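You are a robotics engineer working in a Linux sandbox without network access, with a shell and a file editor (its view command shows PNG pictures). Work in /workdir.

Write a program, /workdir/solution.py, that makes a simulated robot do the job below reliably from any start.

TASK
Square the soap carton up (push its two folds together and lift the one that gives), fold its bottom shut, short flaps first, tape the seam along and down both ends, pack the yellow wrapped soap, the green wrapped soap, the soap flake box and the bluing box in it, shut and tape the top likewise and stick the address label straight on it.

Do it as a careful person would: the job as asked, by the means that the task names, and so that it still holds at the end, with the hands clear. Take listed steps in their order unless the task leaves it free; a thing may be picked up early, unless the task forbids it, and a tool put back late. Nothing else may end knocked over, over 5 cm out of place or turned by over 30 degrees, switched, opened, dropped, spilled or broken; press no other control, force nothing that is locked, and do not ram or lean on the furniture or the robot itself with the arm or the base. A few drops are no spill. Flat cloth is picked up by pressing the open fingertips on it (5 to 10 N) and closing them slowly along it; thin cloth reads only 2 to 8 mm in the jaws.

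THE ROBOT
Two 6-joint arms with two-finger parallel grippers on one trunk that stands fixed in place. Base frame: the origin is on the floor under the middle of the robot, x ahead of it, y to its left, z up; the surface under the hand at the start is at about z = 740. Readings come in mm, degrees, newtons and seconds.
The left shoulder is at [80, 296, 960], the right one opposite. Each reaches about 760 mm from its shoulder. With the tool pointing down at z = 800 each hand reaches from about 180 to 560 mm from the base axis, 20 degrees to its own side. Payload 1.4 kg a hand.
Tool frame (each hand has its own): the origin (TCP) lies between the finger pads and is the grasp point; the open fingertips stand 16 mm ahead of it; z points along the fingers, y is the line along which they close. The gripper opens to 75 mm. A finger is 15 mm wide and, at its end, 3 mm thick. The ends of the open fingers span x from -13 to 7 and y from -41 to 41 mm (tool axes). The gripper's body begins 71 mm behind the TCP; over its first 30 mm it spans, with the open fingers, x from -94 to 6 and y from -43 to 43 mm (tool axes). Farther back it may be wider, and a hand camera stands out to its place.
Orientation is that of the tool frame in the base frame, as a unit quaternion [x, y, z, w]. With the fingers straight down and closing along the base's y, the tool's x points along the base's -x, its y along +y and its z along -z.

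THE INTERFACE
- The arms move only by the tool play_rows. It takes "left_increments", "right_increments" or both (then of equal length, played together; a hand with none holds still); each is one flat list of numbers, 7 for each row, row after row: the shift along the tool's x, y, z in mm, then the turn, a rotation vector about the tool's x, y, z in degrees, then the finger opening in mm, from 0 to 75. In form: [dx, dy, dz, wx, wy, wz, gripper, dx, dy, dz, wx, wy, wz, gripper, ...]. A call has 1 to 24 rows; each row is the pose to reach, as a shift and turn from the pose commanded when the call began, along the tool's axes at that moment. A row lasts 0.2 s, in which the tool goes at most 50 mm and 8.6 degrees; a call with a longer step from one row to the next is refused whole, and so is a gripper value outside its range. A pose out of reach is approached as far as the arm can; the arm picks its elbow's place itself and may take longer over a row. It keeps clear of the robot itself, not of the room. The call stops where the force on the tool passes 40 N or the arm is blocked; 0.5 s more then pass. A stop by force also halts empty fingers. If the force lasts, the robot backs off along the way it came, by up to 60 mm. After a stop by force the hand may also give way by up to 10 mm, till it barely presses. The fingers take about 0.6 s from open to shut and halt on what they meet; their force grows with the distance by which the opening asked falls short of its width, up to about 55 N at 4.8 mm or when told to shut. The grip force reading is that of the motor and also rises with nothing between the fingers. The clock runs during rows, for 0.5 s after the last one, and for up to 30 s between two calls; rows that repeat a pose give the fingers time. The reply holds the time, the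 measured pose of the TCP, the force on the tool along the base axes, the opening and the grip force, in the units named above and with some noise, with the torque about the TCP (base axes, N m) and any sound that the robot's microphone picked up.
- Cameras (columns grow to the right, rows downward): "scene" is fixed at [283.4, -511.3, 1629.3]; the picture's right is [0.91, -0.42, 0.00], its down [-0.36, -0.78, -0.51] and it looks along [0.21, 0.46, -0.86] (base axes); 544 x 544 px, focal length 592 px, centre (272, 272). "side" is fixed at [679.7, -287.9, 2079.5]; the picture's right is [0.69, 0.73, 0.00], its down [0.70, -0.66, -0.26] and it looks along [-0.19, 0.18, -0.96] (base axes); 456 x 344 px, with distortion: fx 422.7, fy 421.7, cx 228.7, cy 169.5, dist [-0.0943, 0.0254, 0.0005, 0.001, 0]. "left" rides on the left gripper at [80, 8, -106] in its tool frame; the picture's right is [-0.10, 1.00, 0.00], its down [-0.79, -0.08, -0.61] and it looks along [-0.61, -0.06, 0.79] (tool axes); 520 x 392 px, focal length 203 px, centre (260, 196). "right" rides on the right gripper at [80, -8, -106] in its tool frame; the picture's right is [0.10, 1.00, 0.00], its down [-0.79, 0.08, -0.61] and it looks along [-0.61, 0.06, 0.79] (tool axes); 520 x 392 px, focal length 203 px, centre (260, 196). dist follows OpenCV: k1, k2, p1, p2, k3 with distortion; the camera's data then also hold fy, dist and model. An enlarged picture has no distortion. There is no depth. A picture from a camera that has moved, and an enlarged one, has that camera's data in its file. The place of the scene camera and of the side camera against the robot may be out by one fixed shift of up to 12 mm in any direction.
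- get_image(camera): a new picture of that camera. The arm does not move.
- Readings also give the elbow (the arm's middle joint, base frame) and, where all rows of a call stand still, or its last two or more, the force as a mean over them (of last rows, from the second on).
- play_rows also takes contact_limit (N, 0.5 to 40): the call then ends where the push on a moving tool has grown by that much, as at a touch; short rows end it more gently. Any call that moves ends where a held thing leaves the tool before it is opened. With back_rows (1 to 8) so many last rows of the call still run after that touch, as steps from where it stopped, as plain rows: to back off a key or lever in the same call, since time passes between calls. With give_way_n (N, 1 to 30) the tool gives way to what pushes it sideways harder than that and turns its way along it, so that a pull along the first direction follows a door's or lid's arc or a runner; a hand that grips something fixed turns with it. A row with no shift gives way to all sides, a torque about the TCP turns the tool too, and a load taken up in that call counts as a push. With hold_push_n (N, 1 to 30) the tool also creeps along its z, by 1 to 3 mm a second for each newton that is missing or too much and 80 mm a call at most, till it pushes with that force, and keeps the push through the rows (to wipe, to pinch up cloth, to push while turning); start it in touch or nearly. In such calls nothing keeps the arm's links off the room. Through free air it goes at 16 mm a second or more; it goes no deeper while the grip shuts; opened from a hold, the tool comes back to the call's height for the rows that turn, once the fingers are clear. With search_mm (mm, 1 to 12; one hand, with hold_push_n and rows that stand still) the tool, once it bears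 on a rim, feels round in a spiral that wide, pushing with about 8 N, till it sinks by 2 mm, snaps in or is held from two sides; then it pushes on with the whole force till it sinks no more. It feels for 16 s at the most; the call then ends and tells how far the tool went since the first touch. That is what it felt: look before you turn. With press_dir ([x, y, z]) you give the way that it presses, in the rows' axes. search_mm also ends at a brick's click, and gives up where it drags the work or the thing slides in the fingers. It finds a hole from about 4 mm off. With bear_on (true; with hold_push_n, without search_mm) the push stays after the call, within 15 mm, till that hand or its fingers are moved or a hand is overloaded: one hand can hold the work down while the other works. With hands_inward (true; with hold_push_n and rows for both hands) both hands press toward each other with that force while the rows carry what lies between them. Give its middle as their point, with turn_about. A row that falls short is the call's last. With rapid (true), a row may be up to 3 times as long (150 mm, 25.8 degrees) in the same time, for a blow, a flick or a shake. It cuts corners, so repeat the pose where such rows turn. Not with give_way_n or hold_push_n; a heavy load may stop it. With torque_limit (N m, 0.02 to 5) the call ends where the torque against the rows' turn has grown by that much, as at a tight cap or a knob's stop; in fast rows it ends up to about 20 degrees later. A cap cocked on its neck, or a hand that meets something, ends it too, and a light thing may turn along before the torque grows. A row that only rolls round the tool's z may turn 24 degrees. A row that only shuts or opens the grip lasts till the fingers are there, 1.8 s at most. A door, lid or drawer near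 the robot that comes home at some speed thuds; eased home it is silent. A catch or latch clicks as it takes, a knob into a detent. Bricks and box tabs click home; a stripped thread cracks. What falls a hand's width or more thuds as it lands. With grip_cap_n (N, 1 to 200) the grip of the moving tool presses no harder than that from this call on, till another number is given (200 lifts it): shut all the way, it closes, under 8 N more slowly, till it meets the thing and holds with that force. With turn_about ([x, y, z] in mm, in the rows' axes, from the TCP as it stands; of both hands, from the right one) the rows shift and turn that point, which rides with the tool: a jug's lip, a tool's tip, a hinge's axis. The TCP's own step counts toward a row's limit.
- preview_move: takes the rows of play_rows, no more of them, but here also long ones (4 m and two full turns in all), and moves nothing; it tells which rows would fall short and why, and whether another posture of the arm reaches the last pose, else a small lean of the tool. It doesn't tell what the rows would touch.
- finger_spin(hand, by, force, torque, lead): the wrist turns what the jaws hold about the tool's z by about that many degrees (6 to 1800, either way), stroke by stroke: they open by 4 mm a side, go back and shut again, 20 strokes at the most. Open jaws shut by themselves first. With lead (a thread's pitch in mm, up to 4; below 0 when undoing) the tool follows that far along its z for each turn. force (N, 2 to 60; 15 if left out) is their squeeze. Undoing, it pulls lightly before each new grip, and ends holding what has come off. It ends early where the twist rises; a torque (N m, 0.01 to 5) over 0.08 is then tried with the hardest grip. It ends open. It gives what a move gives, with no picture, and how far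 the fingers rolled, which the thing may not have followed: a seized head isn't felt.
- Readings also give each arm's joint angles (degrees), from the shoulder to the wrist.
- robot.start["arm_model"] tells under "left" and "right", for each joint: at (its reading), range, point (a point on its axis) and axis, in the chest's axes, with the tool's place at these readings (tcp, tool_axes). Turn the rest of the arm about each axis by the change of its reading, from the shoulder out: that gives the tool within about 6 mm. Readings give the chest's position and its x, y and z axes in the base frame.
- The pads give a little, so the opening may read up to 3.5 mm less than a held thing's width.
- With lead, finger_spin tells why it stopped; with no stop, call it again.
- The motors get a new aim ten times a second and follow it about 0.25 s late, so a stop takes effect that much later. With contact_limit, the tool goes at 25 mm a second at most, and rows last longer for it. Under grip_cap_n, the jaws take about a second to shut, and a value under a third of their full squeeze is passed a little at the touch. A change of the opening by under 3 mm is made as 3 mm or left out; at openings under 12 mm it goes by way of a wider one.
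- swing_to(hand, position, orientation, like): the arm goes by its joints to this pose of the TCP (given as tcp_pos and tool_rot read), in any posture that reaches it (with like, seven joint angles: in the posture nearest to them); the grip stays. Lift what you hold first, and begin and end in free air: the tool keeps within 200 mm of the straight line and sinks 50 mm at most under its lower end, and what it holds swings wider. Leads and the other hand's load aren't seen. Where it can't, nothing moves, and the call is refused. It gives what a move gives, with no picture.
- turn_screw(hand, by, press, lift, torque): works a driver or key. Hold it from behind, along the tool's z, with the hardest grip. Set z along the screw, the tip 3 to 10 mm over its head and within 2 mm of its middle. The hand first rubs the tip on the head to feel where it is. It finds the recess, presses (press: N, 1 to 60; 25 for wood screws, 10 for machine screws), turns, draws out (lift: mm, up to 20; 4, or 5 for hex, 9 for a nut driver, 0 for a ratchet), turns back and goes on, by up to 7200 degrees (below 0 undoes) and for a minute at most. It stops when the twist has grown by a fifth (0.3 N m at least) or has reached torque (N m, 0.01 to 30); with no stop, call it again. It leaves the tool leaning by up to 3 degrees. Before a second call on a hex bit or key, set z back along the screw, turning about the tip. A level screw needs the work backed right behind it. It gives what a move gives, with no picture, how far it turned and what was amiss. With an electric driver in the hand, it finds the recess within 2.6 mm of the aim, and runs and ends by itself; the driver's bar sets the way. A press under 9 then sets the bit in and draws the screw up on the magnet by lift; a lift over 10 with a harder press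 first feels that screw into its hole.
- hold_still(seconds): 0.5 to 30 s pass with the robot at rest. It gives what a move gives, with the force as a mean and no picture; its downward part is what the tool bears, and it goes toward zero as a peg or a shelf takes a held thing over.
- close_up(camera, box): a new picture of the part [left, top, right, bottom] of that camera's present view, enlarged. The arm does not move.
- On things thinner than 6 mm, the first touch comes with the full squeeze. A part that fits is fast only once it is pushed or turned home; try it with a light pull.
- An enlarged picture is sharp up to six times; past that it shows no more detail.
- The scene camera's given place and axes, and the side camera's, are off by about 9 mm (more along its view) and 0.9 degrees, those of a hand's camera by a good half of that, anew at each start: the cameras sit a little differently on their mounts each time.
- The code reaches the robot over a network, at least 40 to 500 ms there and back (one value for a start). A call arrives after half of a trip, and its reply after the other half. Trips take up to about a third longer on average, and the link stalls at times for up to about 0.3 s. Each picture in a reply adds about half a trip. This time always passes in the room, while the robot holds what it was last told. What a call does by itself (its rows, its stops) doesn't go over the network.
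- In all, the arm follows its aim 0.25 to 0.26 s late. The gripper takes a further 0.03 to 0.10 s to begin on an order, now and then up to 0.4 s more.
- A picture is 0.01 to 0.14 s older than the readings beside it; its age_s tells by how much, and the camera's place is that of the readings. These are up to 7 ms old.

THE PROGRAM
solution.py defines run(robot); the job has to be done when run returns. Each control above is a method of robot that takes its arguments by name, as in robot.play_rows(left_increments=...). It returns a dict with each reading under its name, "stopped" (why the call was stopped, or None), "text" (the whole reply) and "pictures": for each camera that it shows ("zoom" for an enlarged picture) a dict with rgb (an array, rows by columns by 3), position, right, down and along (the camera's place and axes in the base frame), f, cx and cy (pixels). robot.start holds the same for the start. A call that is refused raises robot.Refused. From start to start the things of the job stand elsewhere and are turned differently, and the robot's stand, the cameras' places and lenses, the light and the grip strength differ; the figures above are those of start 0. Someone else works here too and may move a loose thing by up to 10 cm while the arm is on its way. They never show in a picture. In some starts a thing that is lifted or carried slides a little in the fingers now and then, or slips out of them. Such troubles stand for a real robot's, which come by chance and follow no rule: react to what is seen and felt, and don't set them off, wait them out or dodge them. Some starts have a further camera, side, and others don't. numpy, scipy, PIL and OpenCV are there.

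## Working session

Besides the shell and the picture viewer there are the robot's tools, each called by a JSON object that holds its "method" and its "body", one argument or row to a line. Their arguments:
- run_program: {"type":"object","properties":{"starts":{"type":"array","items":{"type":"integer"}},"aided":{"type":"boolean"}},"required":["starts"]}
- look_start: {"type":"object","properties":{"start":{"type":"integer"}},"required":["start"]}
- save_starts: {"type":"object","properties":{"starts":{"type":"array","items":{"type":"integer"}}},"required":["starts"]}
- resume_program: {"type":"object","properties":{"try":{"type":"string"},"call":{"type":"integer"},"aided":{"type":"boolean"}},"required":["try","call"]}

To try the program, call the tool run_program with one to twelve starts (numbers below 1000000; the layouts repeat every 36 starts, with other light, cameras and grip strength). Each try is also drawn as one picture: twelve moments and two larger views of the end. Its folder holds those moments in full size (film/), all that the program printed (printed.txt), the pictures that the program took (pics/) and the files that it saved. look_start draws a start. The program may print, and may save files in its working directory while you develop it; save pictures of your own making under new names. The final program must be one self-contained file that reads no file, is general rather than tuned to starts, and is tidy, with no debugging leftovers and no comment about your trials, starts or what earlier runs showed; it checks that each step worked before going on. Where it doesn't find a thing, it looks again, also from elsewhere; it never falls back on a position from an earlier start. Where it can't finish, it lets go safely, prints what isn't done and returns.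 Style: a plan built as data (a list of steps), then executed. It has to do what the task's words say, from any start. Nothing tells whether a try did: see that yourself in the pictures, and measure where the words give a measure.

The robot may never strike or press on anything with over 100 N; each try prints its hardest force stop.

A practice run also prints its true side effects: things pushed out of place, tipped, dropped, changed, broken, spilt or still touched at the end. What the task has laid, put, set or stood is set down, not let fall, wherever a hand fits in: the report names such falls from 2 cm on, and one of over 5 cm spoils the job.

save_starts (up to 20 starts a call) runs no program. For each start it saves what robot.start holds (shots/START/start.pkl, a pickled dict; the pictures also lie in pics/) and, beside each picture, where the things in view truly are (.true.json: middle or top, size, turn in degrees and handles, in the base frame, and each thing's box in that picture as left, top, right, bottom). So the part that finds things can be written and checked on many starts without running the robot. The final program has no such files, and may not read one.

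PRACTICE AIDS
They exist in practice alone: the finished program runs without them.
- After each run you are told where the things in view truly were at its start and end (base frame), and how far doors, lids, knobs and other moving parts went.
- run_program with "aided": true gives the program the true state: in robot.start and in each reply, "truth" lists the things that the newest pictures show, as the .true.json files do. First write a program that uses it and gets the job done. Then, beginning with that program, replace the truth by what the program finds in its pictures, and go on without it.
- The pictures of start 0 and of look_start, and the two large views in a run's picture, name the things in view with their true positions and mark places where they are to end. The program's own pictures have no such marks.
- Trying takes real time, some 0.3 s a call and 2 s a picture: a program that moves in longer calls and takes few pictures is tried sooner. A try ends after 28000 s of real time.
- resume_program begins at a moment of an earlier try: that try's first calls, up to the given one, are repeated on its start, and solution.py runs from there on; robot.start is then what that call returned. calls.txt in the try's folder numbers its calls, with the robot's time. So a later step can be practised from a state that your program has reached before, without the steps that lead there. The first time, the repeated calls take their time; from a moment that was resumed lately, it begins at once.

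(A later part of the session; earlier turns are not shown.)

```bash
cd /workdir; cat src/f_carton.py src/g_gun.py src/j_job.py src/y_run.py
```

```text
# ---------------------------------------------------------------- the carton

BOARD, FLAP = 3.5, 86.0
HALF_LENGTH, HALF_WIDTH, SHORT_HINGE, LONG_HINGE = 121.75, 86.75, 47.0, 50.5
FLAPS = {"left": (0, 1), "right": (0, -1), "far": (1, 0), "near": (-1, 0)}


def flap_frame(box, flap, angle):
    """Frame on the hinge of an upper flap: x out of its outer face, z up the flap. box is the frame
    of the standing carton: in the middle of its walls, y along the seam to the left, z up."""
    x, y = FLAPS[flap]
    return box @ Pose((x * HALF_WIDTH, y * HALF_LENGTH, LONG_HINGE if x else SHORT_HINGE),
                      rz(heading((x, y))) @ ry(-angle))


def carton_blocks(box, angles, solid=True):
    """The standing carton as blocks: its walls down to the table, and the upper flaps at these angles."""
    depth = box.p[2] - TABLE
    blocks = [Block(flap_frame(box, f, a) @ Pose((0, 0, FLAP / 2)), (BOARD, 233 if FLAPS[f][0] else 163, FLAP))
              for f, a in angles.items()]
    if solid:
        return blocks + [Block(box @ Pose((0, 0, (SHORT_HINGE - depth) / 2)), (177, 247, SHORT_HINGE + depth))]
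    return blocks + [Block(flap_frame(box, f, 0) @ Pose((0, 0, -(depth + 50) / 2)),
                           (BOARD, 247 if FLAPS[f][0] else 177, depth + 50)) for f in FLAPS]


def fingertip(axes, normal, opening=0.0, side=0):
    """The point of a fingertip, in the tool frame, that meets a face with this outward normal."""
    return vec(0.5, side * (opening / 2 + 1), 13.5) - vec(6.5, 1.5, 2.5) * np.tanh(3 * axes.T @ normal)


def touching(axes, point, normal, gap=0.0, opening=0.0, side=0):
    return Pose(point + gap * normal - axes @ fingertip(axes, normal, opening, side), axes)


def on_flap(box, flap, angle, radius, along, axes, gap=0.0, opening=0.0, side=0):
    """The hand with a fingertip on the outer face of a flap; along counts toward the box's x or y."""
    frame = flap_frame(box, flap, angle)
    point = frame((BOARD / 2, 0, radius)) + along * box.R[:, 1 if FLAPS[flap][0] else 0]
    return touching(axes, point, frame.R[:, 0], gap, opening, side)


def flap_push(box, flap, angle, radius):
    """The force that a flap takes, this far from its hinge, on its way to being shut."""
    moment = (290 if FLAPS[flap][0] else 205) * min(1.0, 0.1 + angle / 60)
    return -moment / radius * flap_frame(box, flap, angle).R[:, 0]


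def blend(x, at, knots):
    """Numbers between rows of x, which hold at the knots."""
    return np.array([np.interp(at, knots, column) for column in np.reshape(x, (len(knots), -1)).T])

# ---------------------------------------------------------------- the tape gun

# Its frame: origin in the roller, x from the handle toward the roller, z up as it lies on the table.
ROLLER, ROLL, HANDLE_Y, GUN_WEIGHT, GUN_MIDDLE = 12.0, vec(-106, 58, 0), 30.0, 4.5, vec(-125, 50, 0)
GUN_BALLS = np.array([[0, 0, z, 12] for z in (-17, 0, 17)] + [[-11, 20, z, 6] for z in (-20, 0, 20)]
                     + [[ROLL[0] + 40 * cos(a), ROLL[1] + 40 * sin(a), z, 16] for a in range(0, 360, 40) for z in (-14, 14)]
                     + [[x, HANDLE_Y, 2, 16] for x in (-180, -215, -250, -284)]
                     + [[x, 8, -24, 6] for x in (-30, -60, -90)], float)


def gun_grasp(back, tilt, flipped):
    """The hand on the handle, in the gun's frame; flipped, its camera looks from over the roll."""
    return Pose((-back, HANDLE_Y, -4), ry(-tilt) @ DOWN @ rz(180 * flipped))


def gun_at(box, along, height, rise):
    """The gun over the seam: roller at this place against the carton's top, handle raised by rise."""
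    x = vec(0, -cos(rise), -sin(rise))
    return box @ Pose((0, along, LONG_HINGE + BOARD / 2 + height), np.column_stack([x, np.cross((-1, 0, 0), x), (-1, 0, 0)]))

# ---------------------------------------------------------------- what is known, and looking again

SURVEY = {"left": [(12, 5, 104, 66, 90, 10), (12, 8, 100, 62, 112, -55), (40, -2, 108, 62, 116, -80),
                   (20, 22, 80, 48, 80, -75), (8, 8, 116, 42, 56, 40), (20, 18, 86, 76, 72, 85)],
          "right": [(6, 5, 104, 66, 90, 5), (-12, 8, 100, 62, 112, -62), (14, -2, 108, 62, 118, -100),
                    (20, 22, 80, 48, 80, -75), (8, 8, 116, 42, 56, 40), (20, 18, 86, 76, 72, 85)]}
REST = {"left": forward("left", (-5, 2, 98, 72, 90, 0)), "right": forward("right", (-18, 2, 98, 72, 90, 0))}
GUN_BLOCKS = [span(Pose(), (-297, -160), (18, 42), (-29, 18)), span(Pose(), (-165, -52), (-5, 112), (-29, 29)),
              span(Pose(), (-60, 12), (-12, 35), (-29, 27))]
LOOKOUT = {"left": (345, 65, 1085, 100), "right": (255, -355, 952, 0)}
THING_MATCH, CARTON_MATCH, CLEAR_MATCH = 0.4, 0.16, 0.215


class Job:
    """The robot, and all that is known of the table and the things on it."""

    def __init__(self, robot):
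        self.rig = Rig(robot)
        self.table = self.carton = self.gun = self.gun_home = self.feeder = None
        self.goods, self.packed, self.clutter, self.mishaps = {}, {}, [], []
        self.square_at = self.route = self.work = self.zone = self.keeping = None
        self.holding, self.pressing, self.lost = {}, False, {}

    def things(self):
        """Blocks for each of the loose things on the table."""
        things = {name: [block] for name, block in self.goods.items()}
        if self.gun:
            things["gun"] = [block.moved(self.gun) for block in GUN_BLOCKS]
        if self.feeder:
            things["feeder"] = [FEEDER.moved(self.feeder), Block(self.feeder, LABEL)]
        if self.carton:
            things["carton"] = self.carton.blocks()
        carried = [name for name, _ in self.holding.values()]
        return {name: blocks for name, blocks in things.items() if name not in carried}

    def other_goods(self, name):
        return [good for other, good in {**self.goods, **self.packed}.items() if other != name and other not in self.lost]

    def take_up(self, hand, name, grasp, balls):
        self.holding[hand], self.rig.held[hand] = (name, grasp), placed(grasp.inv(), balls)

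    def let_be(self, hand, place):
        name, self.rig.held[hand] = self.holding.pop(hand)[0], NOTHING
        if name in GOODS:
            self.goods[name] = place
        if name == "gun":
            self.gun = place

    def obstacles(self, *without):
        return self.clutter + [b for name, blocks in self.things().items() if name not in without for b in blocks]

    def travel(self, goals, grips=None, **options):
        """Takes hands to their goals; an idle hand that would be in the way goes to rest."""
        for hand, goal in list(goals.items()):
            idle = OTHER[hand] not in goals and not (self.keeping or self.pressing)
            wanted = np.vstack([hand_balls(hand, p, 75, inverse(hand, p)) for p in (goal, goal.backed(-80))])
            if idle and balls_apart(wanted, self.rig.balls(OTHER[hand])).min() < 60:
                goals = {**goals, OTHER[hand]: REST[OTHER[hand]]}
        travel(self.rig, goals, self.obstacles(), grips, **options)


def look_round(job, postures=range(6)):
    """Views of the whole table from several postures of both arms."""
    views = []
    for k in postures:
        job.travel({h: forward(h, SURVEY[h][k]) for h in HANDS}, dict.fromkeys(HANDS, 75), rest=2)
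        views += [job.rig.look(camera) for camera in (CAMERAS if k == 1 else HANDS)]
    return views


def sure(found, least, what):
    pose, match = found
    if match < least:
        raise Trouble(f"the {what} is not to be seen")
    return pose


def survey(job):
    """Calibrates arms and cameras by views of the table, and finds all things in them."""
    rig = job.rig
    views = look_round(job)
    calibration = calibrate(views, rig.nominal_mounts)
    log('calibrated', calibration['good'], calibration['miss'])  # DEV
    if min(calibration["good"][h] for h in HANDS) < 150:
        raise Trouble("the cameras show too little of the table")
    rig.adopt(calibration)
    dump('survey.pkl', dict(views=[plain(v) for v in views], start=list(DEV.truth.values())))  # DEV
    middle = level_grid(np.arange(330, 640, 10.0), np.arange(-450, 250, 10.0), TABLE)
    for camera in CAMERAS:
        tints = [chroma(v.sample(v.rgb, middle))[v.sees(middle)] for v in views if v.camera == camera]
        rig.casts[camera] = np.median(np.vstack(tints), axis=0) - WOOD
    for view in views:
        view.cast = rig.casts[view.camera]
    table = job.table = Table(views)
    for name in sorted(GOODS):
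        job.goods[name] = sure(find_good(views, table, name, job.other_goods(name)), THING_MATCH, name)
    job.feeder = sure(find_label(views, table), THING_MATCH, "label")
    job.gun = job.gun_home = sure(find_gun(views, table), THING_MATCH - 0.1, "tape gun")
    job.carton = Carton(sure(find_flat(views, table), CARTON_MATCH, "carton"), 2.0)
    job.clutter = table.clutter(views, [b for blocks in job.things().values() for b in blocks])
    dev_survey(job, views)  # DEV


def stand_back(job, hands=HANDS):
    """Takes hands to where they look down on the carton and leave the scene camera's view of it free."""
    def pose(x):
        return Pose(x[:3], tool_axes(vec(*job.carton.pose.p[:2], TABLE + 50) - x[:3], (-1, 0, -1)) @ rz(x[3]))

    job.travel({h: pose(tune(lambda x: [Stance({h: pose(x)}, openings={h: 75})], LOOKOUT[h], (25, 25, 20, 20), job.obstacles())[0])
                for h in hands}, rest=2)


def see_carton(job, *flaps, reach=16, swing=5):
    """Measures where the carton is and how the named upper flaps stand; gives how far it was off (mm).
    job.mishaps lists the other ways in which it may have come to lie."""
    before, screens = job.carton, job.obstacles("carton")[len(job.clutter):]

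    def fitted(guess, far, turned):
        sight = Sight(views, guess.pose.p, 250 + far, screens)
        seen = Carton(sight.fit(guess.model(), guess.pose, far, turned), guess.wall, guess.upper, guess.lower)
        loose_walls = seen.upper == seen.lower == OPEN and (job.mishaps or seen.wall > 10)
        if loose_walls:
            seen = fit_walls(sight, seen)
        for flap in flaps:
            seen.upper[flap] = flap_angle(sight, seen, flap)
        if flaps or loose_walls:
            seen.pose = sight.fit(seen.model(), seen.pose, 6, 1)
        return seen, sight.match(seen.model(), seen.pose)

    for last_look in (bool(job.keeping or job.holding or job.pressing), True):
        views = job.rig.look_at(before.pose.p, 460 + 2 * reach)
        seen, match = fitted(before, reach, swing)
        if match < CLEAR_MATCH + 0.04 * bool(job.mishaps):
            log('   weak %.2f' % match)  # DEV
            other, fit = max([fitted(before, 112, 36)] + [fitted(guess, 72, 20) for guess in job.mishaps], key=lambda option: option[1])
            if fit > max(match + 0.03, CLEAR_MATCH - 0.02):
                seen, match = other, fit
        dev_carton(job, views, seen, match, flaps)  # DEV
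        if match > (CLEAR_MATCH if job.mishaps and not last_look else CARTON_MATCH - 0.04 * (last_look and not job.mishaps)):
            job.carton, job.mishaps = seen, []
            return np.dot(before.pose.gap(seen.pose), (1, 2.5))
        if last_look:
            raise Trouble("the carton is not to be seen as it should stand")
        stand_back(job)


def fit_walls(sight, carton):
    """The open carton with the angle between its walls measured."""
    for step, count, reach, swing in ((3.0, 6, 24, 2.3), (1.5, 2, 4.5, 0.6)):
        options = [carton.sheared(wall) for wall in np.clip(carton.wall + step * np.arange(-count, count + 1), 2, 135)]
        models = [option.model() for option in options]
        for option, model in zip(options, models):
            option.pose = sight.best_near(model, option.pose, reach, swing, step)[0]
        carton = options[np.argmax([sight.match(m, o.pose, max(1.2, 0.7 * step)) for o, m in zip(options, models)])]
    return carton


def flap_angle(sight, carton, flap):
    def score(angle, blur):
        return sight.scores(carton.flap_model(flap, angle), carton.pose, np.zeros((1, 3)), blur)[0]

    rough = max(np.arange(-15, 121, 3.0), key=lambda a: score(a, 2.1))
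    return max(rough + np.arange(-2, 3.0), key=lambda a: score(a, 1.2))


def approach(job, plan, grips, *flaps):
    """Takes hands to the start that plan() gives with its moves, again if the carton has moved meanwhile."""
    for _ in range(3):
        start, moves = plan()
        job.travel(start, grips, rest=1)
        if see_carton(job, *flaps) < 11:
            if any(job.rig.aim[h].gap(start[h])[0] > 10 for h in start):
                job.travel(start, grips, rest=1)
            return moves
    raise Trouble("the carton does not stay in place")


def see_close(job, model, guess, size, hand):
    """The pose of a thing that is about at guess, from a close look; None if it is not there."""
    views = job.rig.look_at(guess.p, size + 120, ("scene", hand))
    pose, match = best_fit(views, model, [guess], size, 16, 16, job.carton.blocks())
    dev_thing(job, views, model, guess, pose, match)  # DEV
    return pose if match > THING_MATCH else None


def search(job, find, what):
    """Looks for a thing all over the table: from where the hands are, then from elsewhere."""
    found, match = find([job.rig.look(camera) for camera in CAMERAS], job.table)
    log('   searched', what, match)  # DEV
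    if match > THING_MATCH + 0.1:
        return found
    return sure(find(look_round(job, (1, 3, 5)), job.table), THING_MATCH - 0.1, what)

# ---------------------------------------------------------------- the plan

def closing(end):
    return [(f"fold the {end}'s short flaps", fold_short_flaps),
            (f"fold the {end}'s far long flap", fold_long_flap, "far"),
            (f"fold the {end}'s near long flap", fold_long_flap, "near"),
            (f"tape the {end}", tape)]


PLAN = [("find the things", survey),
        ("make room", make_room),
        ("draw the flat carton near", draw_near),
        ("square the carton up", square_up),
        ("turn it bottom up", turn_bottom_up),
        *closing("bottom"),
        ("turn it upright", turn_upright),
        *[(f"pack the {name}", pack, name) for name in GOODS],
        *closing("top"),
        ("put the tape gun back", return_gun),
        ("stick the label on", stick_label),
        ("check the label", check_label)]
TRIES = 4


def set_down(job, hand):
    """Puts away the gun or the good that a hand still holds; if that has slipped out, finds it again."""
    rig, name = job.rig, job.holding[hand][0]
    if rig.opening(hand) < (0.15 if name == "label" else 12):
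        job.let_be(hand, job.gun if name == "gun" else job.goods.get(name))
        job.lost[name] = hand
    elif name == "gun":
        lay_gun(job, job.gun)
    elif name in GOODS:
        put(job, hand, job.goods[name], LIFT, 22)


def let_go(job):
    """After trouble: both hands let go of the carton, put away what they hold and draw back."""
    rig, way_out, job.keeping, job.pressing = job.rig, job.keeping, None, False
    for hand in HANDS:
        rig.go(hand, rig.pose(hand), may_stop=True)
        if hand not in job.holding and rig.opening(hand) > rig.grip[hand] + 1:
            rig.set_grip(hand, min(rig.opening(hand) + 22, 75), grip_cap_n=200, may_stop=True)
    for hand in HANDS:
        near = job.carton and clearances(rig.balls(hand), job.obstacles()).min() < 15
        if hand == "right" and way_out:
            rig.go(hand, *way_out, step=15, may_stop=True)
        elif near and hand not in job.holding:
            rig.go(hand, rig.pose(hand).backed(60), step=20, may_stop=True)
    for hand in list(job.holding):
        set_down(job, hand)


def look_again(job):
    """After trouble: finds the carton as it now stands, and whatever has slipped from the fingers."""
    stand_back(job)
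    see_carton(job, reach=32, swing=8)
    while job.lost:
        name, hand = job.lost.popitem()
        if name in GOODS:
            job.goods[name] = hand == "right" and search_carton(job, name) or search_good(job, name)
        elif name == "gun":
            job.gun = search(job, find_gun, "tape gun")


def attempt(what, step, *arguments):
    try:
        step(*arguments)
    except (Trouble, arguments[0].rig.robot.Refused) as trouble:
        print(f"{what}: {trouble}")
        dev_trouble(arguments[0], what, trouble)  # DEV
        return False
    return True


def run(robot):
    job = Job(robot)
    job, first = dev_start(job)  # DEV
    for number, (what, step, *arguments) in enumerate(PLAN):
        if not dev_step(job, number, first, what): continue  # DEV
        for _ in range(TRIES):
            if attempt(what, step, job, *arguments):
                break
            if attempt("let go", let_go, job) and job.carton:
                attempt("look again", look_again, job)
        else:
            print("Not done:", "; ".join(later[0] for later in PLAN[number:]))
            return
        dev_done(job, number, what)  # DEV
    print("The carton is packed, taped and labelled.")
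```

```bash
cd /workdir; cat src/k_goods.py src/l_square.py
```

```text
# ---------------------------------------------------------------- moving and packing the goods

EASY, FEASIBLE, LIFT = 6.0, 13.0, 62.0
SLOTS, FLOOR = dict(zip(GOODS, (34, -34, 34, -34))), 1.5 * BOARD - LONG_HINGE


def good_grasp(size, along, pitch=0.0):
    return Pose((along, 0, 23 - size[2] / 2), ry(pitch) @ rx(180))


def tipped(good, lean):
    """The pose of one of the goods as it is tipped onto a long edge."""
    return (good.pose @ Pose(R=rx(lean))).shifted(good.size[1] / 2 * abs(sin(lean)) * UP)


def grasp_stances(hand, good, grasp, lean=0.0):
    """At one of the goods and just clear of it."""
    core, pose = Block(good.pose, good.size - (0, 20, 0)), tipped(good, lean) @ grasp
    return [Stance({hand: p}, [core], {hand: round(good.size[1] + 22)}) for p in (pose, pose.backed(80), pose.shifted(LIFT * UP))]


def slot_of(job, name):
    """Where it is to lie in the carton: two side by side and two on these, clear of the left flap's swing."""
    size, box = job.goods[name].size, job.carton.pose
    place = vec(SLOTS[name], -22, FLOOR + size[2] / 2)
    for below in [good for other, good in job.packed.items() if SLOTS[other] == SLOTS[name]]:
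        place[2] += below.size[2]
    return Block(box @ Pose(place, rz(90)), size)


def over_flaps(good):
    """How far above its place it clears the open flaps."""
    return TABLE + 2 * LONG_HINGE + FLAP + 20 - (good.pose.p[2] - good.size[2] / 2)


def slot_stances(job, name, grasp, lean):
    slot = slot_of(job, name)
    walls, pose = carton_blocks(job.carton.pose, job.carton.upper, solid=False), tipped(slot, lean) @ grasp
    return [Stance({"right": pose.shifted(share * over_flaps(slot) * UP)}, walls, {"right": round(slot.size[1] + 8)})
            for share in (0, 0.3, 1)]


class PickPlan:
    """How a hand takes one of the goods: which way round, where, and leaning how far there and in the carton."""

    def __init__(self, job, name, hand, to_pack=False):
        plans = []
        for good in (Block(job.goods[name].pose @ Pose(R=rz(a)), job.goods[name].size) for a in (0, 180)):
            def stances(x):
                grasp = good_grasp(good.size, *x[:2])
                for stance in grasp_stances(hand, good, grasp, x[2]):
                    stance.others = job.carton.blocks()
                    yield stance
                if to_pack:
                    yield from slot_stances(job, name, grasp, x[3])

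            usual = (8 + 4 * to_pack, 4 * to_pack, 0, -SLOTS[name] / 5)
            x, left = tune(stances, usual, (6, 14, 4, 5), job.obstacles(name, "carton"))
            plans.append((left + np.abs(x[1:3]) @ (0.04, 0.25), good, x))
        self.strain, self.good, x = min(plans, key=lambda plan: plan[0])
        self.grasp, self.lean, self.packing_lean = good_grasp(self.good.size, *x[:2]), *x[2:]
        log('   plan', name[:6], hand, x, round(self.strain, 1))  # DEV


def search_good(job, name):
    return search(job, functools.partial(find_good, name=name, others=job.other_goods(name)), name)


def search_carton(job, name):
    """The block of one of the goods if it lies in the open carton."""
    box, slot = job.carton.pose, slot_of(job, name)
    job.travel({"right": (slot.pose @ good_grasp(slot.size, 12, 4)).shifted(over_flaps(slot) * UP)}, {"right": 60}, rest=1)
    levels = [box @ Pose((0, -10, FLOOR + height), rz(90)) for height in (0, 38)[:1 + bool(job.packed)]]
    good, match = fit_good(job.rig.look_at(box.p, 320), name, levels, 72, job.other_goods(name), job.carton.blocks())
    log('   in carton', name, match, good and box.inv()(good.pose.p))  # DEV
    return good if match > THING_MATCH else None


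def pick(job, name, hand, to_pack=False):
    rig, colour = job.rig, GOODS[name][0]
    for _ in range(4):
        plan = PickPlan(job, name, hand, to_pack)
        good, grasp = plan.good, plan.grasp
        if plan.strain > FEASIBLE + 5:
            raise Trouble(f"no way to take hold of the {name}")
        job.travel({hand: (tipped(good, plan.lean) @ grasp).backed(80)}, {hand: round(good.size[1] + 22)}, rest=2)
        pose = see_close(job, good_model(colour, good.size), good.pose, 110, hand)
        job.goods[name] = Block(pose, good.size) if pose else search_good(job, name)
        if pose and np.dot(pose.gap(good.pose), (1, 1)) < 18:
            break
    else:
        raise Trouble(f"the {name} does not stay in place")
    pose = tipped(job.goods[name], plan.lean)
    close_in(rig, hand, pose @ grasp, 40)
    rig.set_grip(hand, 0, rest=6, grip_cap_n=25)
    if rig.opening(hand) < 20:
        raise Trouble(f"the fingers missed the {name}")
    length, width, height = good.size
    balls = np.array([(x, 0, 0, max(width, height) / 2 + 2) for x in np.linspace(-1, 1, 4) * (length / 2 - 16)])
    job.take_up(hand, name, Pose(pose.inv()(rig.pose(hand).p) * (1, 0, 1), grasp.R), balls)
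    rig.go(hand, rig.aim[hand].shifted(LIFT * UP), step=18)
    if not -6 < rig.opening(hand) - width < 5:
        raise Trouble(f"the {name} sits askew in the fingers")
    return plan


def close_in(rig, hand, pose, distance):
    """Brings the fingers exactly to a pose, along their own direction from this far back."""
    rig.go(hand, pose.backed(distance), step=25, rest=1)
    rig.settle(hand, pose.backed(distance))
    lag = rig.aim[hand].p - rig.pose(hand).p
    rig.go(hand, pose.shifted(lag * (1, 1, 0)), step=14, rest=1)
    rig.settle(hand, pose, tries=2)


def put(job, hand, place, height, wide, lean=0.0):
    """Sets down what the hand holds, from this high above its place, and withdraws the same way."""
    rig, (name, grasp) = job.rig, job.holding[hand]
    pose, near = tipped(place, lean) @ grasp, min(height, 48)
    job.travel({hand: pose.shifted(height * UP)}, step=36, rest=1)
    rig.go(hand, pose.shifted(near * UP), step=25, rest=1)
    rig.settle(hand, pose.shifted(near * UP), tries=2)
    lag = rig.aim[hand].p - rig.pose(hand).p
    rig.go(hand, pose.shifted(lag * (1, 1, 0) - 2 * UP), step=12, rest=2)
    st(rig, 'put')  # DEV
    if rig.pose(hand).p[2] > pose.p[2] + 34:
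        rig.go(hand, pose.shifted(height * UP), step=25)
        raise Trouble(f"something is in the way of the {name}")
    rig.set_grip(hand, min(round(rig.opening(hand) + wide), 75), rest=3, grip_cap_n=200, may_stop=True)
    job.let_be(hand, place)
    rig.go(hand, rig.aim[hand].shifted(50 * UP), step=15)
    rig.go(hand, pose.shifted(max(height, 75) * UP), step=30, rest=1)


def hand_over_spot(job):
    return vec(max(job.table.near + 62, 310), job.work.p[1] + 255, TABLE)


def free_spot(job, name, grasp, for_right, margin=28):
    """The free place on the table nearest to the hand-over spot where the left hand can set the good down:
    one from which the right hand can pack it, or else one outside the working zone. None if there is none."""
    size, obstacles = job.goods[name].size, job.obstacles(name)
    grid = job.table.grid(TABLE + size[2] / 2, 30, 15.0).reshape(-1, 3)
    grid = grid[np.argsort(np.linalg.norm(grid - hand_over_spot(job), axis=1))[:150 if for_right else 1500]]
    zone = [] if for_right else job.zone if margin > 20 else job.zone[:-1]
    blocks = obstacles + [Block(b.pose, b.size + 30 - 2 * margin) for b in zone]
    grid = grid[clearances(np.column_stack([grid, np.full(len(grid), size[1] / 2)]), blocks) > margin]
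    best = (EASY if for_right else FEASIBLE), None
    for place in grid[:400]:
        for yaw in range(0, 360, 20):
            good = Block(Pose(place, rz(yaw)), size)
            if job.rig.room("left", good.pose @ grasp) < 3:
                continue
            if clearances(good.dots(), blocks).min() < margin or not job.table.holds(good.corners(), 12).all():
                continue
            strained = worst(grasp_stances("left", good, grasp), obstacles)
            if for_right and strained < best[0]:
                turned = [Block(good.pose @ Pose(R=rz(a)), size) for a in (0, 180)]
                strained = max(strained, min(worst(grasp_stances("right", g, good_grasp(size, 12, 6)), obstacles) for g in turned))
            best = min(best, (strained, good), key=lambda option: option[0])
        if best[0] < 2:
            break
    return best[1] or (free_spot(job, name, grasp, for_right, 15) if margin > 20 else None)


def shift_good(job, name, for_right):
    pick(job, name, "left")
    spot = free_spot(job, name, job.holding["left"][1], for_right)
    if not spot:
        raise Trouble(f"no free place for the {name}")
    put(job, "left", spot, LIFT, 22)


def hand_over(job, name):
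    """The left hand brings it within the right hand's reach, and first clears a place for that if need be."""
    others = sorted(set(job.goods) - {name}, key=lambda other: -math.dist(job.goods[other].pose.p, hand_over_spot(job)))
    while others and not free_spot(job, name, PickPlan(job, name, "left").grasp, True):
        shift_good(job, others.pop(), False)
    shift_good(job, name, True)


def in_carton(job, name):
    return (np.abs(job.carton.pose.inv()(job.goods[name].pose.p)[:2]) < (HALF_WIDTH, HALF_LENGTH)).all()


def lies_packed(job, name):
    """Whether it lies in the carton already: about in its place, or where the hand cannot mend that."""
    good, slot = job.goods[name].pose, slot_of(job, name).pose
    in_place = math.dist(good.p, slot.p) < 16 and abs(good.R[:, 0] @ slot.R[:, 0]) > cos(12)
    return in_carton(job, name) and (in_place or PickPlan(job, name, "right", True).strain > FEASIBLE + 5)


def pack(job, name):
    """The right hand lays it in the carton."""
    if not lies_packed(job, name):
        if not in_carton(job, name) and PickPlan(job, name, "right", True).strain > EASY + 2:
            hand_over(job, name)
        see_carton(job)
        lean = pick(job, name, "right", True).packing_lean
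        slot = slot_of(job, name)
        put(job, "right", slot, over_flaps(slot), 9, lean)
        if not see_close(job, good_model(GOODS[name][0], slot.size), slot.pose, 110, "right"):
            job.lost[name] = "right"
            raise Trouble(f"the {name} is not to be seen in its place")
    job.packed[name] = job.goods.pop(name)

# ---------------------------------------------------------------- making room and squaring the carton

PAD, PAD_NORMAL = vec(0, 7.7, 3), vec(0, cos(20), sin(20))
RAMP, LOW_RAMP = -32, -43


def at_fold(hand, front, across, height, lean, force=(0, 0), spin=0.0):
    """A closed hand with its fingertip (left) or the finger's outside (right) in the carton's middle plane."""
    point, axes = (TIP if hand == "left" else PAD), front.R @ rx(lean) @ DOWN @ turn(spin * PAD_NORMAL)
    pose = Pose(front((0, across, height)) - axes @ point, axes)
    return pushing(hand, pose, front.R @ vec(0, *force), point) if any(force) else pose


def at_corner(front, wall, spin, push=0.0, draw=0.0):
    """The right hand under the fold that rises, pushing along the right wall and drawing it round."""
    force = push * vec(cos(wall), -sin(wall)) + draw * vec(sin(wall), cos(wall))
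    return at_fold("right", front, -114 - 170 * cos(wall) - 3 * sin(wall), 7.5 + 170 * sin(wall),
                   np.interp(wall, (35, 65, 90, 135), (0, -25, -28, -36)), force, np.interp(wall, (20, 70), (0, spin)))


def corner_spin(rig, front):
    """The spin of the right hand that leaves its joints most room on the fold's way, and that room."""
    rooms = {spin: min(rig.room("right", at_corner(front, wall, spin)) for wall in (35, 70, 90, 110, 137))
             for spin in range(-60, 61, 10)}
    spin = max(rooms, key=lambda s: min(rooms[s], 15) - abs(s) / 20)
    return spin, rooms[spin]


def flat_block(front):
    return span(front, (-137, 137), (-292, 122), (0, 15))


def squaring_zone(front):
    """The space that carton and hands sweep in squaring and the quarter turn."""
    return [span(front, (-137, 165), (-292, 125), (0, 180)), span(front @ Pose((0, 120, 0), rx(43)), (-137, 137), (0, 175), (-4, 60)),
            span(front, (-12, 45), (120, 215), (0, 100)), span(front, (-20, 100), (130, 235), (28, 100)),
            span(front, (-12, 55), (-332, -290), (0, 100))]


def working_zone(work):
    return [span(work, (-150, 130), (-135, 135), (0, 250))]


def drag_routes(start, goal):
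    back = Pose((goal.p[0], *start.p[1:]), start.R)
    return [[start, goal], [start, back, goal], [start, Pose(back.p, goal.R), goal], [start, Pose(goal.p, start.R), goal]]


def drag_zone(route):
    return [flat_block(a.towards(b, share)) for a, b in zip(route, route[1:]) for share in (0.25, 0.5, 0.75, 1)]


def choose_places(job):
    """Where to square the carton, how to draw it there and where to work on it: in easy reach,
    clear of the feeder and the gun, and with few goods in the way."""
    rig, things, start = job.rig, job.things(), job.carton.front()
    fixed = np.vstack([block.dots() for block in things["feeder"] + things["gun"]])
    goods = [good.dots() for good in job.goods.values()]
    room_now = np.minimum(clearances(fixed, [flat_block(start)]) - 1, 15)

    def crowding(zone, wanted):
        return np.max(wanted - clearances(fixed, zone), initial=0) + 1.5 * sum(clearances(g, zone).min() < 12 for g in goods)

    def work_cost(work):
        off_table = max(0, job.table.near + 135 - work.p[0])
        return crowding(working_zone(work), 22) + math.dist(work.p[:2], (420, -175)) / 8 + off_table / 3

    job.work = min((Pose((x, y, TABLE), rz(35)) for x in range(385, 441, 11) for y in range(-215, -140, 10)), key=work_cost)
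    options = []
    for x, y, yaw in itertools.product(range(370, 441, 14), range(-246, -60, 16), (0, 4, 8)):
        front = Pose((x, y, TABLE), rz(yaw))
        cost = crowding(squaring_zone(front), 15) + max(0, job.table.near + 90 - x) + math.dist((x, y), (400, -170)) / 40
        options.append((cost, front))
    best = np.inf, None, None
    for cost, front in sorted(options, key=lambda option: option[0]):
        if cost > best[0]:
            break
        pressed = {"left": at_fold("left", front, 122, 0, RAMP, (-20, -12)), "right": at_fold("right", front, -286, 36, 0, (22, 0))}
        rooms = [rig.room(h, pose) for h, pose in pressed.items()] + [corner_spin(rig, front)[1]]
        cost += max(0, 10 - min(rooms)) * 1.5
        for route in drag_routes(start, front):
            best = min(best, (cost + crowding(drag_zone(route), room_now) + len(route) / 3, front, route), key=lambda b: b[0])
    cost, job.square_at, job.route = best
    spot = Pose(hand_over_spot(job))
    job.zone = (drag_zone(job.route) + squaring_zone(job.square_at) + working_zone(job.work)
                + [span(spot, (-55, 55), (-55, 55), (0, 50))])
    log('places', job.square_at.p, heading(job.square_at.R[:, 0]), 'route', len(job.route), 'work', job.work.p, 'cost %.1f %.1f' % (cost, work_cost(job.work)))  # DEV


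def make_room(job):
    """Sets aside the goods that lie where the carton and the hands will need room."""
    choose_places(job)
    for _ in range(len(GOODS) + 1):
        in_way = [name for name, good in job.goods.items() if clearances(good.dots(), job.zone[:-1]).min() < 10]
        if not in_way:
            return
        shift_good(job, min(in_way, key=lambda name: PickPlan(job, name, "left").strain), False)
    raise Trouble("goods still lie in the way")


def drag_plan(job, route):
    """For each hand, its pose on the flat carton as a function of the carton's place and of a gap."""
    presses = {}
    for hand, middle in (("left", 25), ("right", -175)):
        def press(x, front, gap=0.0, middle=middle):
            point = front((105 * np.tanh(x[0] / 105), middle + 80 * np.tanh(x[1] / 80), 11))
            return touching(leaning(front, *x[2:]), point, UP, gap)

        def stances(x):
            pressed = [Stance({hand: pushing(hand, press(x, front), (-2, 0, -7))}, commanded=True) for front in route[1:]]
            return pressed + [Stance({hand: press(x, front, gap)}, [span(front, (-137, 137), (-292, 122), (0, 10))])
                              for front in route for gap in (0, 35)]

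        usual = (-10, 30, -5, 18, 0) if hand == "left" else (-10, 0, 0, -8, 0)
        x, left = tune(stances, usual, (40, 35, 12, 12, 30), job.obstacles("carton"), [(-70, 110, -30, -35 * SIDE[hand], 0)])
        log('  drag', hand, x, round(left, 1))  # DEV
        presses[hand] = functools.partial(press, x)
    return presses


def draw_near(job):
    """Slides the flat carton to where it is to be squared, under a fingertip of each hand."""
    rig = job.rig
    for attempt in range(3):
        if job.carton.wall > 10 or np.dot(job.carton.front().gap(job.square_at), (1, 4)) < 14 + 8 * attempt:
            return

        def plan():
            route = [job.carton.front()] + job.route[1:][-1 if attempt else 0:]
            presses = drag_plan(job, route)
            return {h: presses[h](route[0], 35) for h in HANDS}, (route, presses)

        route, presses = approach(job, plan, dict.fromkeys(HANDS, 0))

        def pressing(front, toward):
            drags = {h: presses[h](toward)(TIP) - presses[h](front)(TIP) for h in HANDS}
            return {h: pushing(h, presses[h](front), 3 * d / (np.linalg.norm(d) + 0.5) - 7 * UP) for h, d in drags.items()}

        rig.both([{h: presses[h](route[0]) for h in HANDS}, pressing(route[0], route[0])], step=12, rest=1)
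        rig.both([pressing(a.towards(b, k), a.towards(b, k + 0.1)) for a, b in zip(route, route[1:])
                  for k in np.linspace(0, 1, 5)], step=12, spin=3, rest=2)
        st(rig, 'dragged')  # DEV
        rig.both([pressing(route[-1], route[-1]), {h: presses[h](route[-1], 60) for h in HANDS}], step=15, rest=1)
        job.carton.pose = lying(route[-1], job.carton.wall)
        see_carton(job, reach=48, swing=12)
    raise Trouble("the flat carton does not come along")


def square_up(job):
    """Pushes the two folds together and lifts the right one, then leans the walls over so that they stay square."""
    rig = job.rig

    def plan():
        front, wall = job.carton.front(), job.carton.wall
        right = at_fold("right", front, -308, 50, 0) if wall < 10 else at_corner(front, wall, 0).shifted(front.R @ (0, -25, 25))
        return {"left": at_fold("left", front, 160 + max(0, wall - 60), 50, RAMP if wall < 60 else LOW_RAMP), "right": right}, None

    approach(job, plan, dict.fromkeys(HANDS, 0))
    front, start = job.carton.front(), job.carton.wall
    spin = corner_spin(rig, front)[0]
    left, right = (functools.partial(at_fold, hand, front) for hand in HANDS)
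    job.mishaps = [Carton(lying(front, wall), wall) for wall in (2, 20, 45, 70)]
    rig.both([{"left": left(135, 8, RAMP if start < 60 else LOW_RAMP),
               "right": right(-308, 20, 0) if start < 10 else at_corner(front, start, spin).shifted(front.R @ (0, -18, 6))}], step=20)
    if start < 10:
        rig.follow({"left": [left(128, 2, RAMP), left(122, 0, RAMP, (-6, -8)), left(122, 0, RAMP, (-7, -12))],
                    "right": [right(-297, 13, 0, (0, -2)), right(-290, 13, 0, (4, -1)), right(-290, 13, 0, (7, 0)),
                              right(-288, 36, 0, (8, 2))]}, step=8)
        rig.both([{"left": left(122, 0, RAMP, (-20, -12)), "right": right(-286, 36, 0, (22, 0))}], step=10, spin=3, rest=1)
    rising = []
    for wall in np.r_[np.arange(max(15, start), 100, 5), 100]:
        push = np.interp(wall, (10, 25, 45, 80, 100), (20, 13, 7, 6, 8)) * (1 if start < 10 else min(1, (wall - start + 4) / 14))
        rising.append({"left": left(124, 0, np.interp(wall, (55, 95), (RAMP, LOW_RAMP)), (-push * max(0, cos(wall)) - 1.5, -6)),
                       "right": at_corner(front, wall, spin, push, 2)})
    rig.both(rising, step=14, spin=4, rest=1)
    dev_note(job, 'square')  # DEV
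    job.carton = Carton(lying(front, 100), 100)
    rig.go("left", left(140, 16, LOW_RAMP), left(205, 110, LOW_RAMP))
    job.travel({"left": left(320, 190, -15)})
    rig.go("right", *[at_corner(front, wall, spin, 6, 1.8) for wall in np.linspace(105, 138, 7)], step=14)
    rig.wait(8)
    dev_note(job, 'over')  # DEV
    rig.go("right", *[at_corner(front, wall, spin, 3) for wall in np.linspace(138, 88, 8)],
           at_corner(front, 88, spin).shifted(front.R @ (0, -25, 30)), step=20)
    job.carton = Carton(lying(front, 88), 88)
    stand_back(job)
    see_carton(job, reach=32, swing=8)
    if abs(job.carton.wall - 90) > 9:
        raise Trouble("the carton has not come square")
```

```bash
cd /workdir; cat src/m_turn.py src/n_flaps.py
```

```text
# ---------------------------------------------------------------- turning the carton between two fingertips

def pinch_pose(axis, hand, x, gap=0.0):
    """Closed fingertips on a short wall, where the y of axis meets it."""
    slant, swing, roll = x
    normal, along = -SIDE[hand] * axis.R[:, 1], axis.R @ vec(sin(swing), 0, -cos(swing))
    axes = tool_axes(along * sin(slant) - normal * cos(slant), np.cross(axis.R[:, 1], along)) @ rz(-SIDE[hand] * roll)
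    return touching(axes, axis.p + normal * (HALF_LENGTH + BOARD / 2), normal, gap)


def pinching(axis, hand, x, squeeze):
    return pushing(hand, pinch_pose(axis, hand, x), squeeze * SIDE[hand] * axis.R[:, 1] + 0.6 * UP)


def pinch_evenly(rig, axis, leans, squeeze):
    """Pinches with the two fingertips right across from each other, or else the open carton would be sheared.
    Gives the shift of each hand's command that this took."""
    shifts = dict.fromkeys(HANDS, np.zeros(3))

    def poses(gap):
        return {h: pinch_pose(axis, h, leans[h], gap).shifted(shifts[h]) for h in HANDS}

    def misses():
        return {h: (rig.pose(h)(TIP) - pinch_pose(axis, h, leans[h])(TIP)) @ axis.R * (1, 0, 1) @ axis.R.T for h in HANDS}

    rig.both([poses(5)], step=12, rest=2)
    for attempt in range(4):
        shifts = {h: shifts[h] - (0.8 if attempt else 1) * miss for h, miss in misses().items()}
        rig.both([poses(8), poses(-3)] + [{h: pinching(axis, h, leans[h], squeeze).shifted(shifts[h]) for h in HANDS}], step=8, rest=1)
        log('  misses', *[miss @ axis.R for miss in misses().values()])  # DEV
        if math.dist(*misses().values()) < (0.42 + 0.2 * attempt) * squeeze:
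            return shifts
    raise Trouble("the fingertips do not meet the carton evenly")


def carry(job, stages_of, result):
    """Pinches the carton and takes the pinch through stages (lists of axes), pausing after each for it to swing;
    then checks that it stands as the result should."""
    rig, squeeze = job.rig, 6.4 if result.lower == SHUT else 4.8

    def plan():
        stages, leans = stages_of(job.carton.pose), {}
        axes = [axis for stage in stages for axis in stage]
        keys = [(axes[0], 25), (axes[-1], 25), (axes[0], 0)] + [(stage[-1], 0) for stage in stages]
        for hand in HANDS:
            def stances(x):
                at_walls = [Stance({hand: pinch_pose(axis, hand, x, gap)}, [Block(axis, (330, 247, 330))]) for axis, gap in keys]
                return at_walls + [Stance({hand: pinching(axis, hand, x, 0.8 * squeeze)}, commanded=True) for axis, _ in keys[2:]]

            leans[hand], left = tune(stances, (52, 40, -18), (8, 25, 4), job.obstacles("carton"))
            log('  pinch', hand, leans[hand], round(left, 1))  # DEV
        return {h: pinch_pose(axes[0], h, leans[h], 25) for h in HANDS}, leans

    def apart(axis, gap, back=0.0):
        return {h: pinch_pose(axis, h, leans[h], gap).backed(back) for h in HANDS}

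    leans = approach(job, plan, dict.fromkeys(HANDS, 0))
    stages = stages_of(job.carton.pose)
    job.mishaps = [job.carton]
    shifts = pinch_evenly(rig, stages[0][0], leans, squeeze)
    dev_note(job, 'pinched')  # DEV
    job.mishaps += [Carton(lying(job.work, wall), wall, result.upper, result.lower) for wall in (88, 65)]
    job.carton = result
    for stage in stages:
        rig.both([{h: pinching(axis, h, leans[h], squeeze).shifted(shifts[h] / 2) for h in HANDS} for axis in stage], step=9, spin=3, rest=3)
        dev_note(job, 'carry')  # DEV
    rig.both([apart(stages[-1][-1], 25)], step=12, rest=1)
    rig.both([apart(stages[-1][-1], 25, 60)], step=30)
    stand_back(job)
    see_carton(job, reach=48, swing=14)
    if job.carton.lies() or job.carton.lower != result.lower:
        raise Trouble("the carton has slipped from the fingers")


def level_frame(box):
    """The frame on the table under the carton's middle, with its y along the carton's."""
    return Pose((*box.p[:2], TABLE), rz(heading(box.R[:, 1]) - 90))


def ahead(frame, *places):
    return [frame @ Pose((x, 0, z)) for x, z in places]


def at_work(job, lower):
    """The carton as it is to stand in the work place, on open or on shut flaps."""
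    return Carton(standing(*job.work.p[:2], heading(job.work.R[:, 0]), lower == SHUT), lower=lower)


def stand_up(job):
    """Lifted near its nearer end, the lying carton swings to hang by that end, and is set down so."""
    result = at_work(job, job.carton.lower)

    def stages(box):
        swing = ahead(level_frame(box), (-36, box.p[2] - TABLE - 5), (-24, 142), (4, 184), (34, 210))
        height = result.pose.p[2] - TABLE + 36
        over, *down = ahead(job.work, (12, 210), (12, height + 9), (-5, height - 3))
        return [swing, [swing[-1].towards(over, k) for k in np.linspace(0, 1, 6)], down]

    carry(job, stages, result)


def turn_bottom_up(job):
    if job.carton.lies():
        if abs(job.carton.wall - 90) > 9:
            square_up(job)
        stand_up(job)
    bring_to_work(job)


def turn_upright(job):
    """Lifted low and off its middle, the carton swings most of the way over, and is laid on its bottom."""
    def stages(box):
        start = ahead(level_frame(box), (-19, box.p[2] - TABLE - 35), (-19, box.p[2] - TABLE - 15))
        return [start + ahead(job.work, (-5, 145), (0, 164)), ahead(job.work, (-55, 160)),
                ahead(job.work, (-50, 137), (-15, 132), (12, 114), (32, 87), (19, 87))]

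    if job.carton.lies():
        stand_up(job)
    elif job.carton.lower == OPEN:
        carry(job, stages, at_work(job, SHUT))
    bring_to_work(job)


def bring_to_work(job):
    """Lifts the standing carton to the work place if it is off."""
    def stages(box):
        height = box.p[2] - TABLE + 28
        start, goal = level_frame(box) @ Pose((0, 0, height)), job.work @ Pose((0, 0, height))
        return [[start] + [start.towards(goal, k).shifted(12 * UP) for k in np.linspace(0, 1, 5)] + [goal]]

    for attempt in range(3):
        far, turned = level_frame(job.carton.pose).gap(job.work)
        if far < 26 + 8 * attempt and turned < 4.5 + attempt:
            return
        carry(job, stages, Carton(at_work(job, job.carton.lower).pose, job.carton.wall, job.carton.upper, job.carton.lower))
    raise Trouble("the carton does not come to stand in its place")

# ---------------------------------------------------------------- folding the flaps

KEPT_AT = 27


def creasing_plan(job, hand):
    """An open hand's pose, by flap angle, as one finger folds its short flap in and the other stays outside."""
    side = -SIDE[hand]

    def pose(x, angle, gap=0.0):
        toward, left, spin = blend(x[:9], angle, (0, 70, 131))
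        box, radius = job.carton.squared(), np.interp(angle, (0, 90), (66, 58))
        return on_flap(box, hand, angle, radius, x[9], leaning(box, toward, side * left, spin), gap, 75, -side)

    def stances(x):
        box = job.carton.squared()
        return [Stance({hand: pose(x, angle, gap)}, carton_blocks(box, {"far": 0, "near": 0, hand: angle}, solid=False), {hand: 75})
                for angle, gap in ((0, 20), (0, 0), (35, 0), (70, 0), (100, 0), (131, 0))]

    x, left = tune(stances, (0, 25, 0, 0, 15, 0, 0, 0, 0, -35), (15, 15, 20, 12, 12, 12, 8, 3, 3, 10), job.obstacles("carton"))
    log('  crease', hand, x, round(left, 1))  # DEV
    return functools.partial(pose, x)


def keeping_plan(job):
    """The closed right hand's pose, by flap angle and distance from the hinge, on its short flap."""
    def pose(x, angle, gap=0.0, radius=60):
        box = job.carton.pose
        return on_flap(box, "right", angle, radius, x[6], leaning(box, *blend(x[:6], angle, (0, 95))), gap)

    def stances(x):
        return [Stance({"right": pose(x, *place)}, carton_blocks(job.carton.pose, {"far": far, "near": near, "right": place[0]}))
                for *place, far, near in ((0, 20, 0, 0), (0, 0, 0, 0), (95, 0, KEPT_AT, 43, 30), (95, 0, KEPT_AT, 72, 0))]

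    x, left = tune(stances, (-10, -12, -90, 0, -22, -90, -14), (12, 4, 10, 10, 4, 10, 8), job.obstacles("carton"))
    log('  keep', x, round(left, 1))  # DEV
    return functools.partial(pose, x)


def keep_down(job, pose, start=0):
    """The right fingertip folds its short flap flat, and slides back along it to make way for the long flaps."""
    rig, box = job.rig, job.carton.pose

    def push(angle, radius):
        firmly = np.interp(angle, (50, 95), (2, 1))
        return pushing("right", pose(angle, 0, radius), firmly * flap_push(box, "right", angle, radius))

    if start < 75:
        rig.go("right", *[push(angle, 60) for angle in np.linspace(0, 48, 6)], step=15)
        dev_note(job, 'keep48')  # DEV
        rig.go("right", *[push(angle, 60) for angle in np.linspace(58, 98, 5)], step=15, rest=10)
        dev_note(job, 'keep98')  # DEV
    rig.go("right", *[push(95, radius) for radius in (45, 36, KEPT_AT)], step=8, rest=1)
    for _ in range(3):
        _, along, height = box.inv()(rig.pose("right")(TIP) - pose(95, 0, KEPT_AT)(TIP) + box.p)
        log('   kept at', round(along, 1), round(height, 1))  # DEV
        if along < 4:
            break
        rig.go("right", rig.aim["right"].shifted(-0.8 * along * box.R[:, 1]), step=6, rest=1)
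    dev_note(job, 'kept')  # DEV
    job.keeping = [pose(95, 0, KEPT_AT), pose(0, 25)]


def fold_short_flaps(job):
    """Each flap is pinched against its wall, so that it stays down; over the goods, the right one is held down instead."""
    rig, creasing = job.rig, ["left"] if job.packed else list(HANDS)

    def plan():
        poses = {h: creasing_plan(job, h) if h in creasing else keeping_plan(job) for h in HANDS}
        return {h: poses[h](0, 20) for h in HANDS}, poses

    poses = approach(job, plan, {h: 75 * (h in creasing) for h in HANDS})
    box = job.carton.squared()

    def push(hand, angle):
        return pushing(hand, poses[hand](angle), flap_push(box, hand, angle, 60), vec(0, SIDE[hand] * 39, 14))

    rig.follow({h: [poses[h](0)] for h in HANDS}, step=20)
    first = [h for h in creasing if job.carton.upper[h] > 45] or creasing
    for hands in filter(None, (first, [h for h in creasing if h not in first])):
        rig.follow({h: [push(h, angle) for angle in np.linspace(0, 131, 14)] for h in hands}, step=20, rest=1)
        dev_note(job, '131')  # DEV
        rig.follow({h: [poses[h](131)] for h in hands}, dict.fromkeys(hands, 0), rest=6, may_stop=True)
    if job.packed:
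        keep_down(job, poses["right"])
    else:
        rig.wait(3)
    dev_note(job, 'pinched')  # DEV
    rig.follow({h: [poses[h](131)] for h in creasing}, dict.fromkeys(creasing, 75), rest=2, may_stop=True)
    rig.follow({h: [poses[h](angle) for angle in (115, 100, 85, 70)] + [poses[h](70).backed(70)] for h in creasing}, step=25)
    job.carton = Carton(box, 90, {**job.carton.upper, "left": 95.0, "right": 95.0}, job.carton.lower)
    stand_back(job, creasing)
    see_carton(job, *HANDS, reach=24, swing=8)
    if min(job.carton.upper[h] for h in HANDS) < 80:
        raise Trouble("a short flap has sprung back")


def flap_grip(box, flap, angle, x):
    """The left hand on the left end of a long flap."""
    tilt, radius, along = x[:3]
    frame, side = flap_frame(box, flap, angle), box.R[:, 1]
    return Pose(frame((0, 0, radius)) + along * side, tool_axes(-side * cos(tilt) - frame.R[:, 2] * sin(tilt), -frame.R[:, 2]))


def winding(box, flap, angle, x, twist=3.0):
    """The pose to command so that the gripped flap comes to this angle."""
    pose = pushing("left", flap_grip(box, flap, angle, x), -3.5 * UP)
    return Pose(pose.p, turn(-twist * flap_frame(box, flap, 0).R[:, 1]) @ pose.R)


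def fold_long_flap(job, flap):
    """The left hand rolls it most of the way down and lets it spring back to about half."""
    rig = job.rig

    def plan():
        box, start = job.carton.pose, job.carton.upper[flap]
        others = carton_blocks(box, {f: angle for f, angle in job.carton.upper.items() if f != flap})

        def stances(x):
            for angle, back, opening in ((start, 50, 30), (start, 0, 30), (35, 0, 4), (x[3], 0, 4), (45, 60, 25)):
                yield Stance({"left": flap_grip(box, flap, angle, x).backed(back)}, others, {"left": opening})
            yield Stance({"left": winding(box, flap, x[3], x)})

        x, left = tune(stances, (20, 62, 96, 74), (15, 3, 2, 2), job.obstacles("carton"))
        log('  grip', flap, x, round(left, 1))  # DEV
        return {"left": flap_grip(box, flap, start, x).backed(50)}, x

    x = approach(job, plan, {"left": 32}, flap)
    box, start = job.carton.pose, job.carton.upper[flap]
    rig.go("left", flap_grip(box, flap, start, x), step=15, rest=1)
    rig.settle("left", flap_grip(box, flap, start, x), tries=1)
    rig.set_grip("left", 0)
    if not 1 < rig.opening("left") < 6:
        raise Trouble(f"the fingers missed the {flap} flap")

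    wound = functools.partial(winding, box, flap, x=x)
    rig.go("left", wound(start, twist=0), *[wound(angle) for angle in np.linspace(start + 7, max(start + 7, 32), 5)], step=15, rest=1)
    dev_note(job, '35')  # DEV
    if job.keeping and flap == "near":
        rig.go("right", *job.keeping, step=15)
        job.keeping = None
        dev_note(job, 'unkept')  # DEV
    rig.go("left", *[wound(angle) for angle in np.linspace(40, x[3], 5)], step=15, rest=2, may_stop=True)
    rig.wait(3)
    dev_note(job, '72')  # DEV
    rig.go("left", flap_grip(box, flap, 60, x), flap_grip(box, flap, 45, x), step=15, spin=8)
    rig.set_grip("left", 25, rest=2, may_stop=True)
    rig.go("left", flap_grip(box, flap, 45, x).backed(75), step=20)
    job.carton.upper[flap] = 42.0
    dev_note(job, 'released')  # DEV
    see_carton(job, flap)
    if job.carton.upper[flap] < 30:
        raise Trouble(f"the {flap} flap has sprung back")


def straddle(box, x, height):
    """The open left hand across the seam, a fingertip over each long flap."""
    axes = leaning(box, 0, x[1], -90)
    return Pose(box((0, x[0], LONG_HINGE + BOARD / 2 + height)) - axes @ vec(-5, 0, 15), axes)


def press_flaps_shut(job):
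    """Presses both long flaps flat with the left hand and keeps them so; gives that hand's pose."""
    rig = job.rig

    def plan():
        box = job.carton.pose

        def stances(x):
            return [Stance({"left": straddle(box, x, 85)}, openings={"left": 75}),
                    Stance({"left": straddle(box, x, 0)}, carton_blocks(box, SHUT), {"left": 55})]

        x = tune(stances, (80, 38), (5, 10), job.obstacles("carton"))[0]
        return {"left": straddle(box, x, 90)}, x

    x = approach(job, plan, {"left": 75})
    box = job.carton.pose
    rig.go("left", straddle(box, x, 55), pushing("left", straddle(box, x, 30), -4 * UP), step=15, rest=1)
    rig.go("left", pushing("left", straddle(box, x, 0), -12 * UP), grip=55, step=10, rest=3)
    st(rig, 'pressed')  # DEV
    if box.inv()(rig.pose("left")((-5, 0, 15)))[2] > LONG_HINGE + 14:
        raise Trouble("the long flaps do not go down")
    ajar, job.carton.upper, job.pressing = job.carton.upper, dict(SHUT), True
    see_carton(job)
    job.mishaps = [Carton(job.carton.pose, 90, ajar, job.carton.lower)] * (ajar != SHUT)
    return straddle(box, x, 0)
```

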